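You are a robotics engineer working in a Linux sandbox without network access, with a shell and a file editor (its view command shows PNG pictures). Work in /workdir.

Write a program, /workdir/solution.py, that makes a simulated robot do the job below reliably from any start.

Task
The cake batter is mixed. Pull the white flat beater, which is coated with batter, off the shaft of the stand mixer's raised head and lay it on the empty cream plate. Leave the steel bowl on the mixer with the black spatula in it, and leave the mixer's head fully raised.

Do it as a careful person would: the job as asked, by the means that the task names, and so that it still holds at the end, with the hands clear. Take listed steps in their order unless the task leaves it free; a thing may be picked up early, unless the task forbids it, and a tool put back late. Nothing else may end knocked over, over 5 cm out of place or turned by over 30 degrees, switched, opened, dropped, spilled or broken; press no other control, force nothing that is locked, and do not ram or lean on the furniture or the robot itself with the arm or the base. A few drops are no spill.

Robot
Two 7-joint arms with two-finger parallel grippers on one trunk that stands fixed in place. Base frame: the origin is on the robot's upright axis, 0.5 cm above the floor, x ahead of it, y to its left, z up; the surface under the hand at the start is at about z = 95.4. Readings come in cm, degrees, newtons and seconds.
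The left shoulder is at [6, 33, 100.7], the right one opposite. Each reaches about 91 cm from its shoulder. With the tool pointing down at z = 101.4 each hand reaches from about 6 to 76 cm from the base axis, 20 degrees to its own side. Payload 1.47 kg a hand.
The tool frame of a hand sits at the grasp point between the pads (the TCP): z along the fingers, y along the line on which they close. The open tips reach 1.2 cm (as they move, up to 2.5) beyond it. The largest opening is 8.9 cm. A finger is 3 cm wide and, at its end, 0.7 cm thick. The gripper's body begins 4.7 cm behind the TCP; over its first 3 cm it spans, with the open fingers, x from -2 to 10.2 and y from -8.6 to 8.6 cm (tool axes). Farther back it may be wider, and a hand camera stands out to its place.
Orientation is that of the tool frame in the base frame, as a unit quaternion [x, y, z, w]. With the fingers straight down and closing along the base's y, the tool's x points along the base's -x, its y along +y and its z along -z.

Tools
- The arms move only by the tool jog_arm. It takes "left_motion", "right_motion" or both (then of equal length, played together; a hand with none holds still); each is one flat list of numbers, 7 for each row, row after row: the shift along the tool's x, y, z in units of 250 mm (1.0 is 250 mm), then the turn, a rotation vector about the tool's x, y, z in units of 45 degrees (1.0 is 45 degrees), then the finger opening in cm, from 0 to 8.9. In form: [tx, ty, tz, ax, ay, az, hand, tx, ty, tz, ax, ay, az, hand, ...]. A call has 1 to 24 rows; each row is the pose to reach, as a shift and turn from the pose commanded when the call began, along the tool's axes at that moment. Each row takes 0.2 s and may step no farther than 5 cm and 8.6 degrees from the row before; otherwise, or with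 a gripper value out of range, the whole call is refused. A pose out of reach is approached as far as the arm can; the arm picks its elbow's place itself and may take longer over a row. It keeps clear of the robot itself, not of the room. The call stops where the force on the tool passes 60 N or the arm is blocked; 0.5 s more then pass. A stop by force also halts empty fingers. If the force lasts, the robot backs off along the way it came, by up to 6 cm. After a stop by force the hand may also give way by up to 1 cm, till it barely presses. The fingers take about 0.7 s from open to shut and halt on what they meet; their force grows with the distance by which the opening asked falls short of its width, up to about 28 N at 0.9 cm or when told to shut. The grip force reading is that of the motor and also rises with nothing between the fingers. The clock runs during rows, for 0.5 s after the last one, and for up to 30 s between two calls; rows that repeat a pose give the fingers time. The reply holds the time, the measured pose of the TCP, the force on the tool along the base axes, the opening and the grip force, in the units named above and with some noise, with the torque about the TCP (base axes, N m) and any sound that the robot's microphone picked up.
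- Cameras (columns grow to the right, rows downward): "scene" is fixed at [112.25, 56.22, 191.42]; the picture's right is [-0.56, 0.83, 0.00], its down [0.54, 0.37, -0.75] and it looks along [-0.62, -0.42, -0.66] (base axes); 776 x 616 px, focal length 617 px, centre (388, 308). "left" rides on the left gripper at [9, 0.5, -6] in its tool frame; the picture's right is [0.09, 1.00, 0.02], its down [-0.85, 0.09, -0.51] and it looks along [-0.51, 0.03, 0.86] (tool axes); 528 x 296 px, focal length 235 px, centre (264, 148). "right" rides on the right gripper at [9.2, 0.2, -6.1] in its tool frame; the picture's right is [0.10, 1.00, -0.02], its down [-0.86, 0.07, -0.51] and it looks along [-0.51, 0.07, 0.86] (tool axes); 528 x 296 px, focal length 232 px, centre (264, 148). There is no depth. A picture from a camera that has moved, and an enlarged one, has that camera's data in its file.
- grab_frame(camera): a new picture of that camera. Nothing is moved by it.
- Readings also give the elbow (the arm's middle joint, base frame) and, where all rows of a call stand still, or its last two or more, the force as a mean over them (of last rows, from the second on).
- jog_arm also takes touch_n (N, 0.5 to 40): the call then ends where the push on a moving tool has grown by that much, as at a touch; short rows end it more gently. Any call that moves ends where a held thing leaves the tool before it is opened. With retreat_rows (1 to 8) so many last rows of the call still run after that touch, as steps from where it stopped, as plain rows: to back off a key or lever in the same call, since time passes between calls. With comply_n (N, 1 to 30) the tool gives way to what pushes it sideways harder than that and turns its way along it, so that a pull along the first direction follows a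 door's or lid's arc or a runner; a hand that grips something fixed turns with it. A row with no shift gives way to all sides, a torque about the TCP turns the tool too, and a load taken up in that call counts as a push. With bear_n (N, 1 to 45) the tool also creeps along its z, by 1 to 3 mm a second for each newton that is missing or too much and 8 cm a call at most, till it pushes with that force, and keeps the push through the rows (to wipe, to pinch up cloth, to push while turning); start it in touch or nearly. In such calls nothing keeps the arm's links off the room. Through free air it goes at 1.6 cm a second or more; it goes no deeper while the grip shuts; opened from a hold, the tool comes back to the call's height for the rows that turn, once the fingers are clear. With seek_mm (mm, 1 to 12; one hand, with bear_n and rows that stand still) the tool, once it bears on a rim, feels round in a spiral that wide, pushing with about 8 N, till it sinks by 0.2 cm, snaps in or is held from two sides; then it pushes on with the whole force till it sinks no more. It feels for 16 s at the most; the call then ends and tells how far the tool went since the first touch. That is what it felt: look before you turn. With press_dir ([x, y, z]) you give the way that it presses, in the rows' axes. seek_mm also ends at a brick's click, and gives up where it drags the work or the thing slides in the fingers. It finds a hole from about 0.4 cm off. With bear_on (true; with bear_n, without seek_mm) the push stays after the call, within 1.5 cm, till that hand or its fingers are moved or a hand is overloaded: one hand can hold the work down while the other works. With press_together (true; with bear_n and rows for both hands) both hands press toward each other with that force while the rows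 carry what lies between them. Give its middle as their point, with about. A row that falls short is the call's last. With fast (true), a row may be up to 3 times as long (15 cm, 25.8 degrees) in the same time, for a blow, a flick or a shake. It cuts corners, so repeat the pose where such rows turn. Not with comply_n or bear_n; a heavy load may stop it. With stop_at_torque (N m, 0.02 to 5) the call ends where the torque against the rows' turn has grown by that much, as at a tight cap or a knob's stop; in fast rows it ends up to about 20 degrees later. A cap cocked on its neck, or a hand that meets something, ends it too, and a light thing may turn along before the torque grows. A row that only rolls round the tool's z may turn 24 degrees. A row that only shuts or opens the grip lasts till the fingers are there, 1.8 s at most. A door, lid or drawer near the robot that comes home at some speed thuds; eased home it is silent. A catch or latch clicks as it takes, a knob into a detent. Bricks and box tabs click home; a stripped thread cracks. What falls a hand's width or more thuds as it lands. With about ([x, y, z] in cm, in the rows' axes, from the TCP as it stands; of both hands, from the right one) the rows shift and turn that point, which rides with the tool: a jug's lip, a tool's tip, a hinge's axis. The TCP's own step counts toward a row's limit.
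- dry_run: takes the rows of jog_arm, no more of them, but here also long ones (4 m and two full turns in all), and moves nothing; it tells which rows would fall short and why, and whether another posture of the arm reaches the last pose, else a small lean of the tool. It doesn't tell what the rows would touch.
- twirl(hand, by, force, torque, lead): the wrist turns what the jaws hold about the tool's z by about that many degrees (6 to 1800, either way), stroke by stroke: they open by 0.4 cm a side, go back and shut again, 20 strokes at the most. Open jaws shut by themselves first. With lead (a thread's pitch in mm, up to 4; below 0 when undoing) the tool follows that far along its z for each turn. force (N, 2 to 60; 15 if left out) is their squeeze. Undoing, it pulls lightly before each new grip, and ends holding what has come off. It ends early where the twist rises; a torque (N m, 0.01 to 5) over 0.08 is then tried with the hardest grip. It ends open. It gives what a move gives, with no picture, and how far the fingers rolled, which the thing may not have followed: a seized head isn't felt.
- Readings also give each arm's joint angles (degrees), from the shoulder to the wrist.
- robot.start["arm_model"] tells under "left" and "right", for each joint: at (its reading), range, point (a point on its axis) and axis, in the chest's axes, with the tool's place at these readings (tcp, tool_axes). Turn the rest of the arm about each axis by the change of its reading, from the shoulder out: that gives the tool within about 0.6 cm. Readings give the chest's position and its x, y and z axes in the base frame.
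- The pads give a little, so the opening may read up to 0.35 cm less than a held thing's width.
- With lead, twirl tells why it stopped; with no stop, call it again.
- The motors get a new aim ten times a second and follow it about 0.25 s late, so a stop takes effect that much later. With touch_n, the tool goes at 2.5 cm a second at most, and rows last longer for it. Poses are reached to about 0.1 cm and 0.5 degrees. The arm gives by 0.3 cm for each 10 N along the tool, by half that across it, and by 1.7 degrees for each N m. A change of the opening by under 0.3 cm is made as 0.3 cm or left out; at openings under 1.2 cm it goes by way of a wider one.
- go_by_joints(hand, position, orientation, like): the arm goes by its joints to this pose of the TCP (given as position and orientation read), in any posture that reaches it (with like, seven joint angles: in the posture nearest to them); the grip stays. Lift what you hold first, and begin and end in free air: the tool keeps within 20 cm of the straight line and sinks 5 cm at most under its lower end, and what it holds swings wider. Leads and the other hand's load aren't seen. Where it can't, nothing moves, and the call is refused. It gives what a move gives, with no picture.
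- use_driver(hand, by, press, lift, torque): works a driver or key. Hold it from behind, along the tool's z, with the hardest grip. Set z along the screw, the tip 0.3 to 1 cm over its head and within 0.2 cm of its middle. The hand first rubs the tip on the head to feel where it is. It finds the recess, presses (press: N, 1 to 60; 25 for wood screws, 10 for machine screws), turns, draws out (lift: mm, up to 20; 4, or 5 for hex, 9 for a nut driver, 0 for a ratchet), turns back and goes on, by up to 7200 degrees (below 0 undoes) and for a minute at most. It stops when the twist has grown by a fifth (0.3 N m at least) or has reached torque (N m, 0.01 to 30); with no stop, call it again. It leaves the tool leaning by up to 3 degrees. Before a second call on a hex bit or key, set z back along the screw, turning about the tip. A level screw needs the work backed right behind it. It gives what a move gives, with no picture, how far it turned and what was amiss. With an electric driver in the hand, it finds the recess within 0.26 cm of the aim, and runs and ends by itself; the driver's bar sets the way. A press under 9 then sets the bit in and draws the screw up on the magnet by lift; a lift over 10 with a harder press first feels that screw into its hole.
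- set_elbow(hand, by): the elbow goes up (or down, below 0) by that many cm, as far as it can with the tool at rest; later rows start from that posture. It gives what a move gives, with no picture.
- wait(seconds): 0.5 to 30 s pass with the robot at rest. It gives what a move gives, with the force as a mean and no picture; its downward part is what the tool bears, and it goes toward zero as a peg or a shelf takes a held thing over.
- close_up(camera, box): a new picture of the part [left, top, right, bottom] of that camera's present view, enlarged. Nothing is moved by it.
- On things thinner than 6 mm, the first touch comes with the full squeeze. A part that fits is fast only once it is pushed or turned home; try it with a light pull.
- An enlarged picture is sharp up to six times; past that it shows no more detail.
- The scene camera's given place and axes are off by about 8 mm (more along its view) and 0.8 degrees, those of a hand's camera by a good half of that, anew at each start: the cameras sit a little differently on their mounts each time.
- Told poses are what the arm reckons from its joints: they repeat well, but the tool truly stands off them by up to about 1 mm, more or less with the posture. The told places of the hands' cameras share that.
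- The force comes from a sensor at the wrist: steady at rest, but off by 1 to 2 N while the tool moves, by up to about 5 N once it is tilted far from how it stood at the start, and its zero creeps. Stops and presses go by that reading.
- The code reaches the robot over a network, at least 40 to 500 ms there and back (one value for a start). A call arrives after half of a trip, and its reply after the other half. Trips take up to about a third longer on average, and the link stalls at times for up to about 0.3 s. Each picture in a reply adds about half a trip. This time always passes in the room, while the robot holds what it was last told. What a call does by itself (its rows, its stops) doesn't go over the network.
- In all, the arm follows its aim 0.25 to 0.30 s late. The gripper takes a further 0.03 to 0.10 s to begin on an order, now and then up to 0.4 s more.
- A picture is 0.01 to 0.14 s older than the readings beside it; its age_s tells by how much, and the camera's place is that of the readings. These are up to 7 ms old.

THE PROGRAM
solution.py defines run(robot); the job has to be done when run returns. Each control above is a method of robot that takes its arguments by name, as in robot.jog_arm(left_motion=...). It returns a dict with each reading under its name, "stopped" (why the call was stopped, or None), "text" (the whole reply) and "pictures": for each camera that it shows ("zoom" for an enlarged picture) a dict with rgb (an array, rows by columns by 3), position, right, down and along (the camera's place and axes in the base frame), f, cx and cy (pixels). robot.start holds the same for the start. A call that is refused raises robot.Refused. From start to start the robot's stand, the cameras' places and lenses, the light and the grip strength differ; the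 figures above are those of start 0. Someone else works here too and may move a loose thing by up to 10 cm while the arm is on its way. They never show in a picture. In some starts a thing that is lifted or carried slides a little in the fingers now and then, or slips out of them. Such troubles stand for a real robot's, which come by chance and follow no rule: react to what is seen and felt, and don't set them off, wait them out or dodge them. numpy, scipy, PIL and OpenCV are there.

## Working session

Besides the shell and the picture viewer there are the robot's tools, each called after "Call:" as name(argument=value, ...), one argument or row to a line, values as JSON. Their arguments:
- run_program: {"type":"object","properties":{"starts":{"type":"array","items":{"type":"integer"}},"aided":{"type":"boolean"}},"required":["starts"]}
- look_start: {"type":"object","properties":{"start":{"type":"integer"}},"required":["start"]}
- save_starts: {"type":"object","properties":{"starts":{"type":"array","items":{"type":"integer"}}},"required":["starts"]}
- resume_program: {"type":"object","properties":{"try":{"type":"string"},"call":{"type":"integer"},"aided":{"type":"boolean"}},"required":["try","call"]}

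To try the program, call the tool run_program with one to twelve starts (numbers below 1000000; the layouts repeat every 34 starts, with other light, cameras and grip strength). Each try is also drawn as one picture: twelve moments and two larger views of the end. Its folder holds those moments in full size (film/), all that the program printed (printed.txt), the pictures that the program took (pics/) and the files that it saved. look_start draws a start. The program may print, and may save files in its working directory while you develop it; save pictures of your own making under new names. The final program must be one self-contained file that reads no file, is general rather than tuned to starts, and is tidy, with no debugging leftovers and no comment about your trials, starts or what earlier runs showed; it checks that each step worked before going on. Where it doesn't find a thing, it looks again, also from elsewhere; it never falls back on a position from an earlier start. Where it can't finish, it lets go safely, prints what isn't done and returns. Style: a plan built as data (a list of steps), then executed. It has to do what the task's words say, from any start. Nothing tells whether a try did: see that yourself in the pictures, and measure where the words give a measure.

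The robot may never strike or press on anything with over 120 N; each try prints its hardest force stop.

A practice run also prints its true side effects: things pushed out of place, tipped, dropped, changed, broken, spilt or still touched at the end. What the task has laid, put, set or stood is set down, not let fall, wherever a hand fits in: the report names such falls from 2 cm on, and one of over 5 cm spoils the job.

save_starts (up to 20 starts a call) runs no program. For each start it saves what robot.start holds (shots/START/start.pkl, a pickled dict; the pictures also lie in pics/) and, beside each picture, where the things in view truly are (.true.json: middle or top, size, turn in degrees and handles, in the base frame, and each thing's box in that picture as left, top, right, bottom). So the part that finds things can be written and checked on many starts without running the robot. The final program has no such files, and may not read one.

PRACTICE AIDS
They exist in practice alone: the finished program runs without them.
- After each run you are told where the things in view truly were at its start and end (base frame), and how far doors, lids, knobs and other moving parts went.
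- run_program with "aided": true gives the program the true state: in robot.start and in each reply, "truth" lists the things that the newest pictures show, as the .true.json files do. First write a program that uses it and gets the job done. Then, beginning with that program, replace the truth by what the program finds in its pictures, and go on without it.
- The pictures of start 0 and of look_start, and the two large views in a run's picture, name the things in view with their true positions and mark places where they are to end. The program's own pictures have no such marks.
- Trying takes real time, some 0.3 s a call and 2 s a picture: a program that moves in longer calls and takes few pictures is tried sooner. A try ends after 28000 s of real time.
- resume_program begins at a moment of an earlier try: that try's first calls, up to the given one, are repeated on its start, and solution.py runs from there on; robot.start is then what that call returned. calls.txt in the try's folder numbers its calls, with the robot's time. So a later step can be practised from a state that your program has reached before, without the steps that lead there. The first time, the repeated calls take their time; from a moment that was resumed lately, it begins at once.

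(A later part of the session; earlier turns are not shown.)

View /workdir/dev/end083.png

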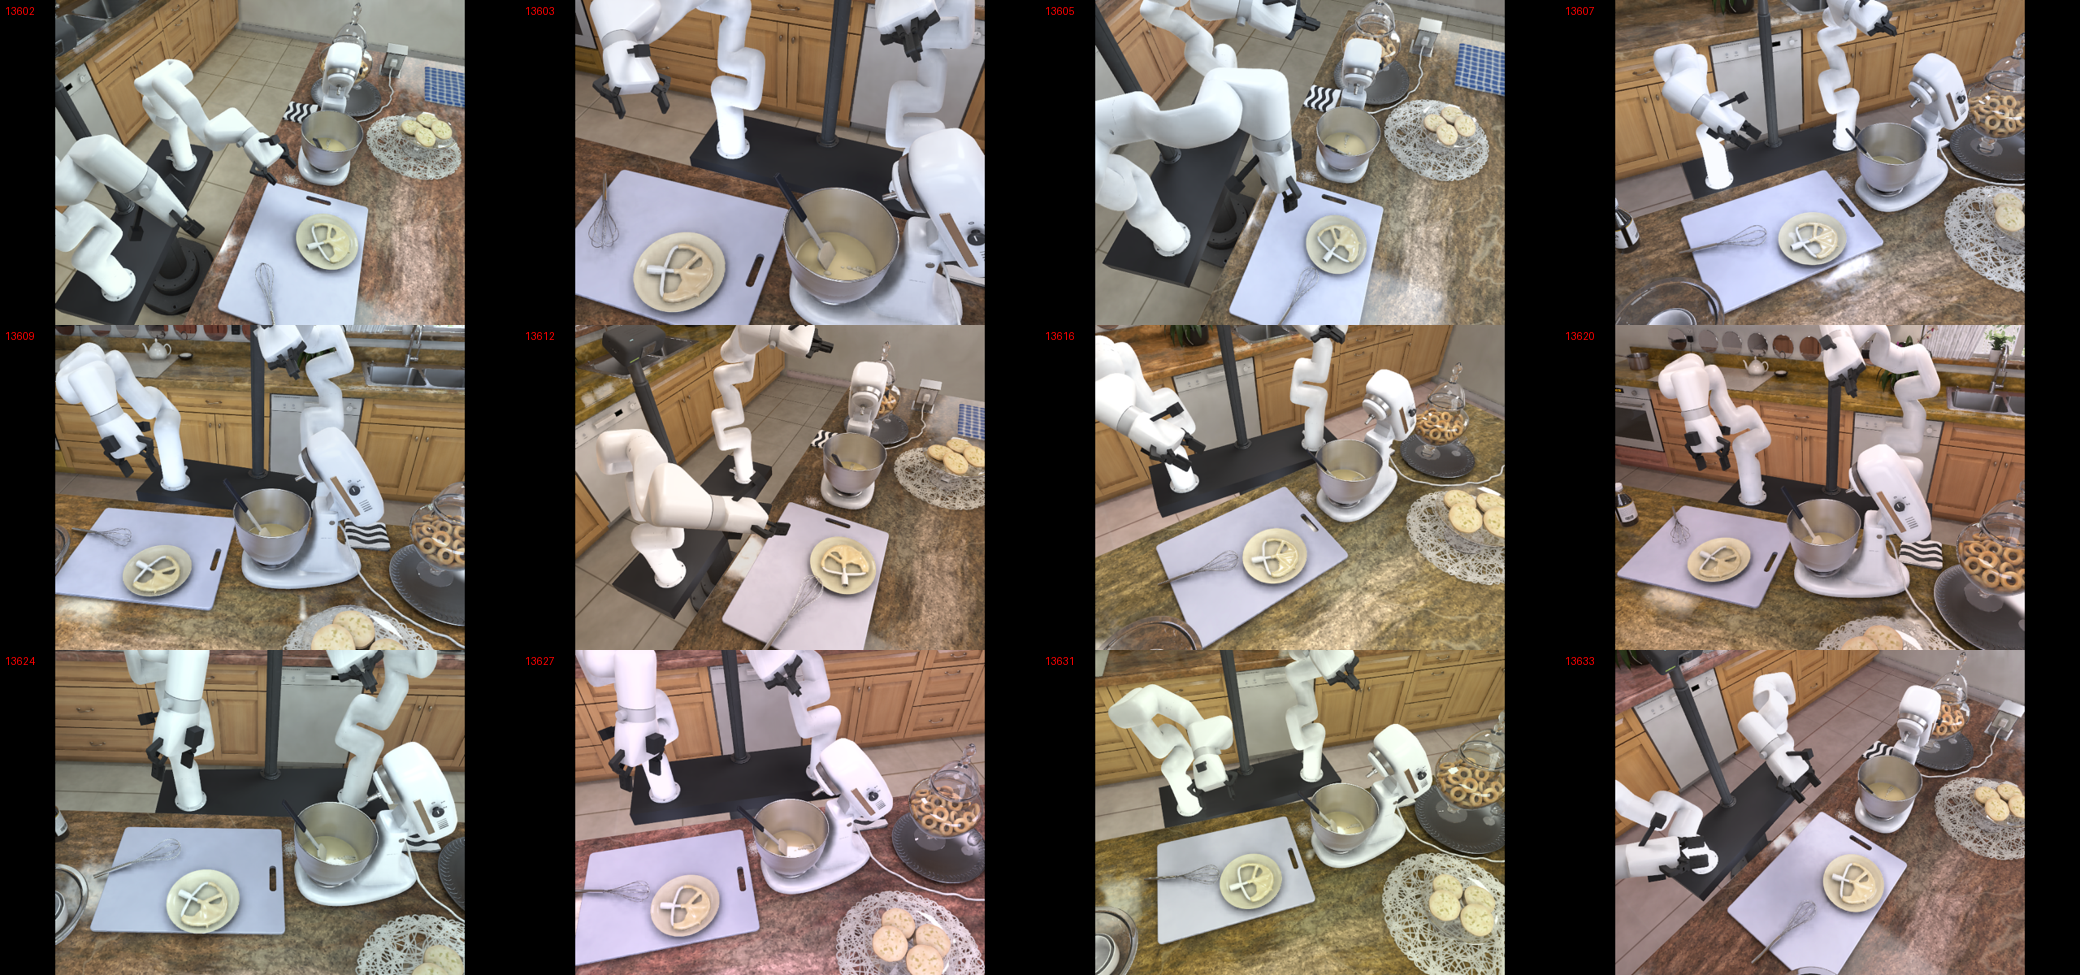

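```bash
cd /workdir && tail -45 runs/083_start13602/calls.txt | cut -c1-110 | head -48; for d in runs/083_*; do echo "$d waits+closeups: $(awk '{print}' $d/calls.txt | grep -c close_up)"; done
python3 - <<'E'
import glob
from PIL import Image, ImageDraw
ds=sorted(glob.glob('runs/083_*'))
print([f.split('/')[-1] for f in sorted(glob.glob(ds[1]+'/pics/*.png'))][-40:])
E
```

```text
94 147.9 s go_by_joints
95 149.1 s go_by_joints
96 150.4 s go_by_joints
97 151.6 s go_by_joints
98 153.0 s go_by_joints
99 154.6 s go_by_joints
100 156.2 s go_by_joints
101 157.6 s go_by_joints
102 159.0 s go_by_joints
103 160.2 s wait
104 160.3 s grab_frame
105 160.6 s grab_frame
106 160.8 s grab_frame
107 161.0 s close_up
108 163.5 s grab_frame
109 163.8 s grab_frame
110 164.0 s grab_frame
111 170.3 s jog_arm
112 172.3 s jog_arm
113 175.3 s jog_arm
114 176.8 s jog_arm
115 177.0 s grab_frame
116 177.3 s grab_frame
117 177.5 s grab_frame
118 180.1 s jog_arm
119 181.7 s jog_arm
120 184.6 s jog_arm
121 186.5 s jog_arm
122 188.1 s go_by_joints
123 189.3 s go_by_joints
124 190.5 s go_by_joints
125 191.7 s go_by_joints
126 192.8 s go_by_joints
127 194.0 s go_by_joints
128 195.4 s go_by_joints
129 196.7 s go_by_joints
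130 197.9 s wait
131 198.0 s grab_frame
132 198.3 s close_up
133 198.5 s grab_frame
134 198.7 s close_up
135 199.9 s grab_frame
136 200.1 s grab_frame
137 200.3 s grab_frame
138 201.4 s grab_frame
runs/083_start13602 waits+closeups: 7
runs/083_start13603 waits+closeups: 8
runs/083_start13605 waits+closeups: 8
runs/083_start13607 waits+closeups: 8
runs/083_start13609 waits+closeups: 8
runs/083_start13612 waits+closeups: 8
runs/083_start13616 waits+closeups: 8
runs/083_start13620 waits+closeups: 8
runs/083_start13624 waits+closeups: 8
runs/083_start13627 waits+closeups: 8
runs/083_start13631 waits+closeups: 8
runs/083_start13633 waits+closeups: 7
['011_right.png', '012_scene.png', '013_left.png', '015_zoom.png', '016_right.png', '017_zoom.png', '018_scene.png', '019_zoom.png', '026_right.png', '027_left.png', '029_right.png', '030_scene.png', '031_scene.png', '043_scene.png', '044_zoom.png', '065_right.png', '066_right.png', '070_right.png', '098_right.png', '099_left.png', '100_scene.png', '101_zoom.png', '110_right.png', '111_left.png', '112_scene.png', '113_zoom.png', '114_left.png', '115_right.png', '116_scene.png', '122_left.png', '123_right.png', '124_scene.png', '135_right.png', '136_zoom.png', '137_scene.png', '138_zoom.png', '139_left.png', '140_right.png', '141_scene.png', '142_scene.png']
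```

```bash
cd /workdir && cmp solution.py runs/083_start13602/solution.py && echo "tested file in place"; python3 - <<'E'
import glob,re
code={'wait':'w','grab_frame':'g','close_up':'c','jog_arm':'j','go_by_joints':'m'}
for d in sorted(glob.glob('runs/083_*')):
    s=''.join(code.get(l.split()[3],'?') for l in open(d+'/calls.txt') if len(l.split())>3 and l.split()[0].isdigit())
    print(d[-5:],'line-up looks:',len(re.findall('wgggcggg',s)),'re-aims:',len(re.findall('wgggcgggm',s)))
E
```

```text
tested file in place
13602 line-up looks: 1 re-aims: 0
13603 line-up looks: 1 re-aims: 0
13605 line-up looks: 1 re-aims: 0
13607 line-up looks: 1 re-aims: 0
13609 line-up looks: 1 re-aims: 0
13612 line-up looks: 1 re-aims: 0
13616 line-up looks: 1 re-aims: 0
13620 line-up looks: 1 re-aims: 0
13624 line-up looks: 1 re-aims: 0
13627 line-up looks: 1 re-aims: 0
13631 line-up looks: 1 re-aims: 0
13633 line-up looks: 1 re-aims: 0
```

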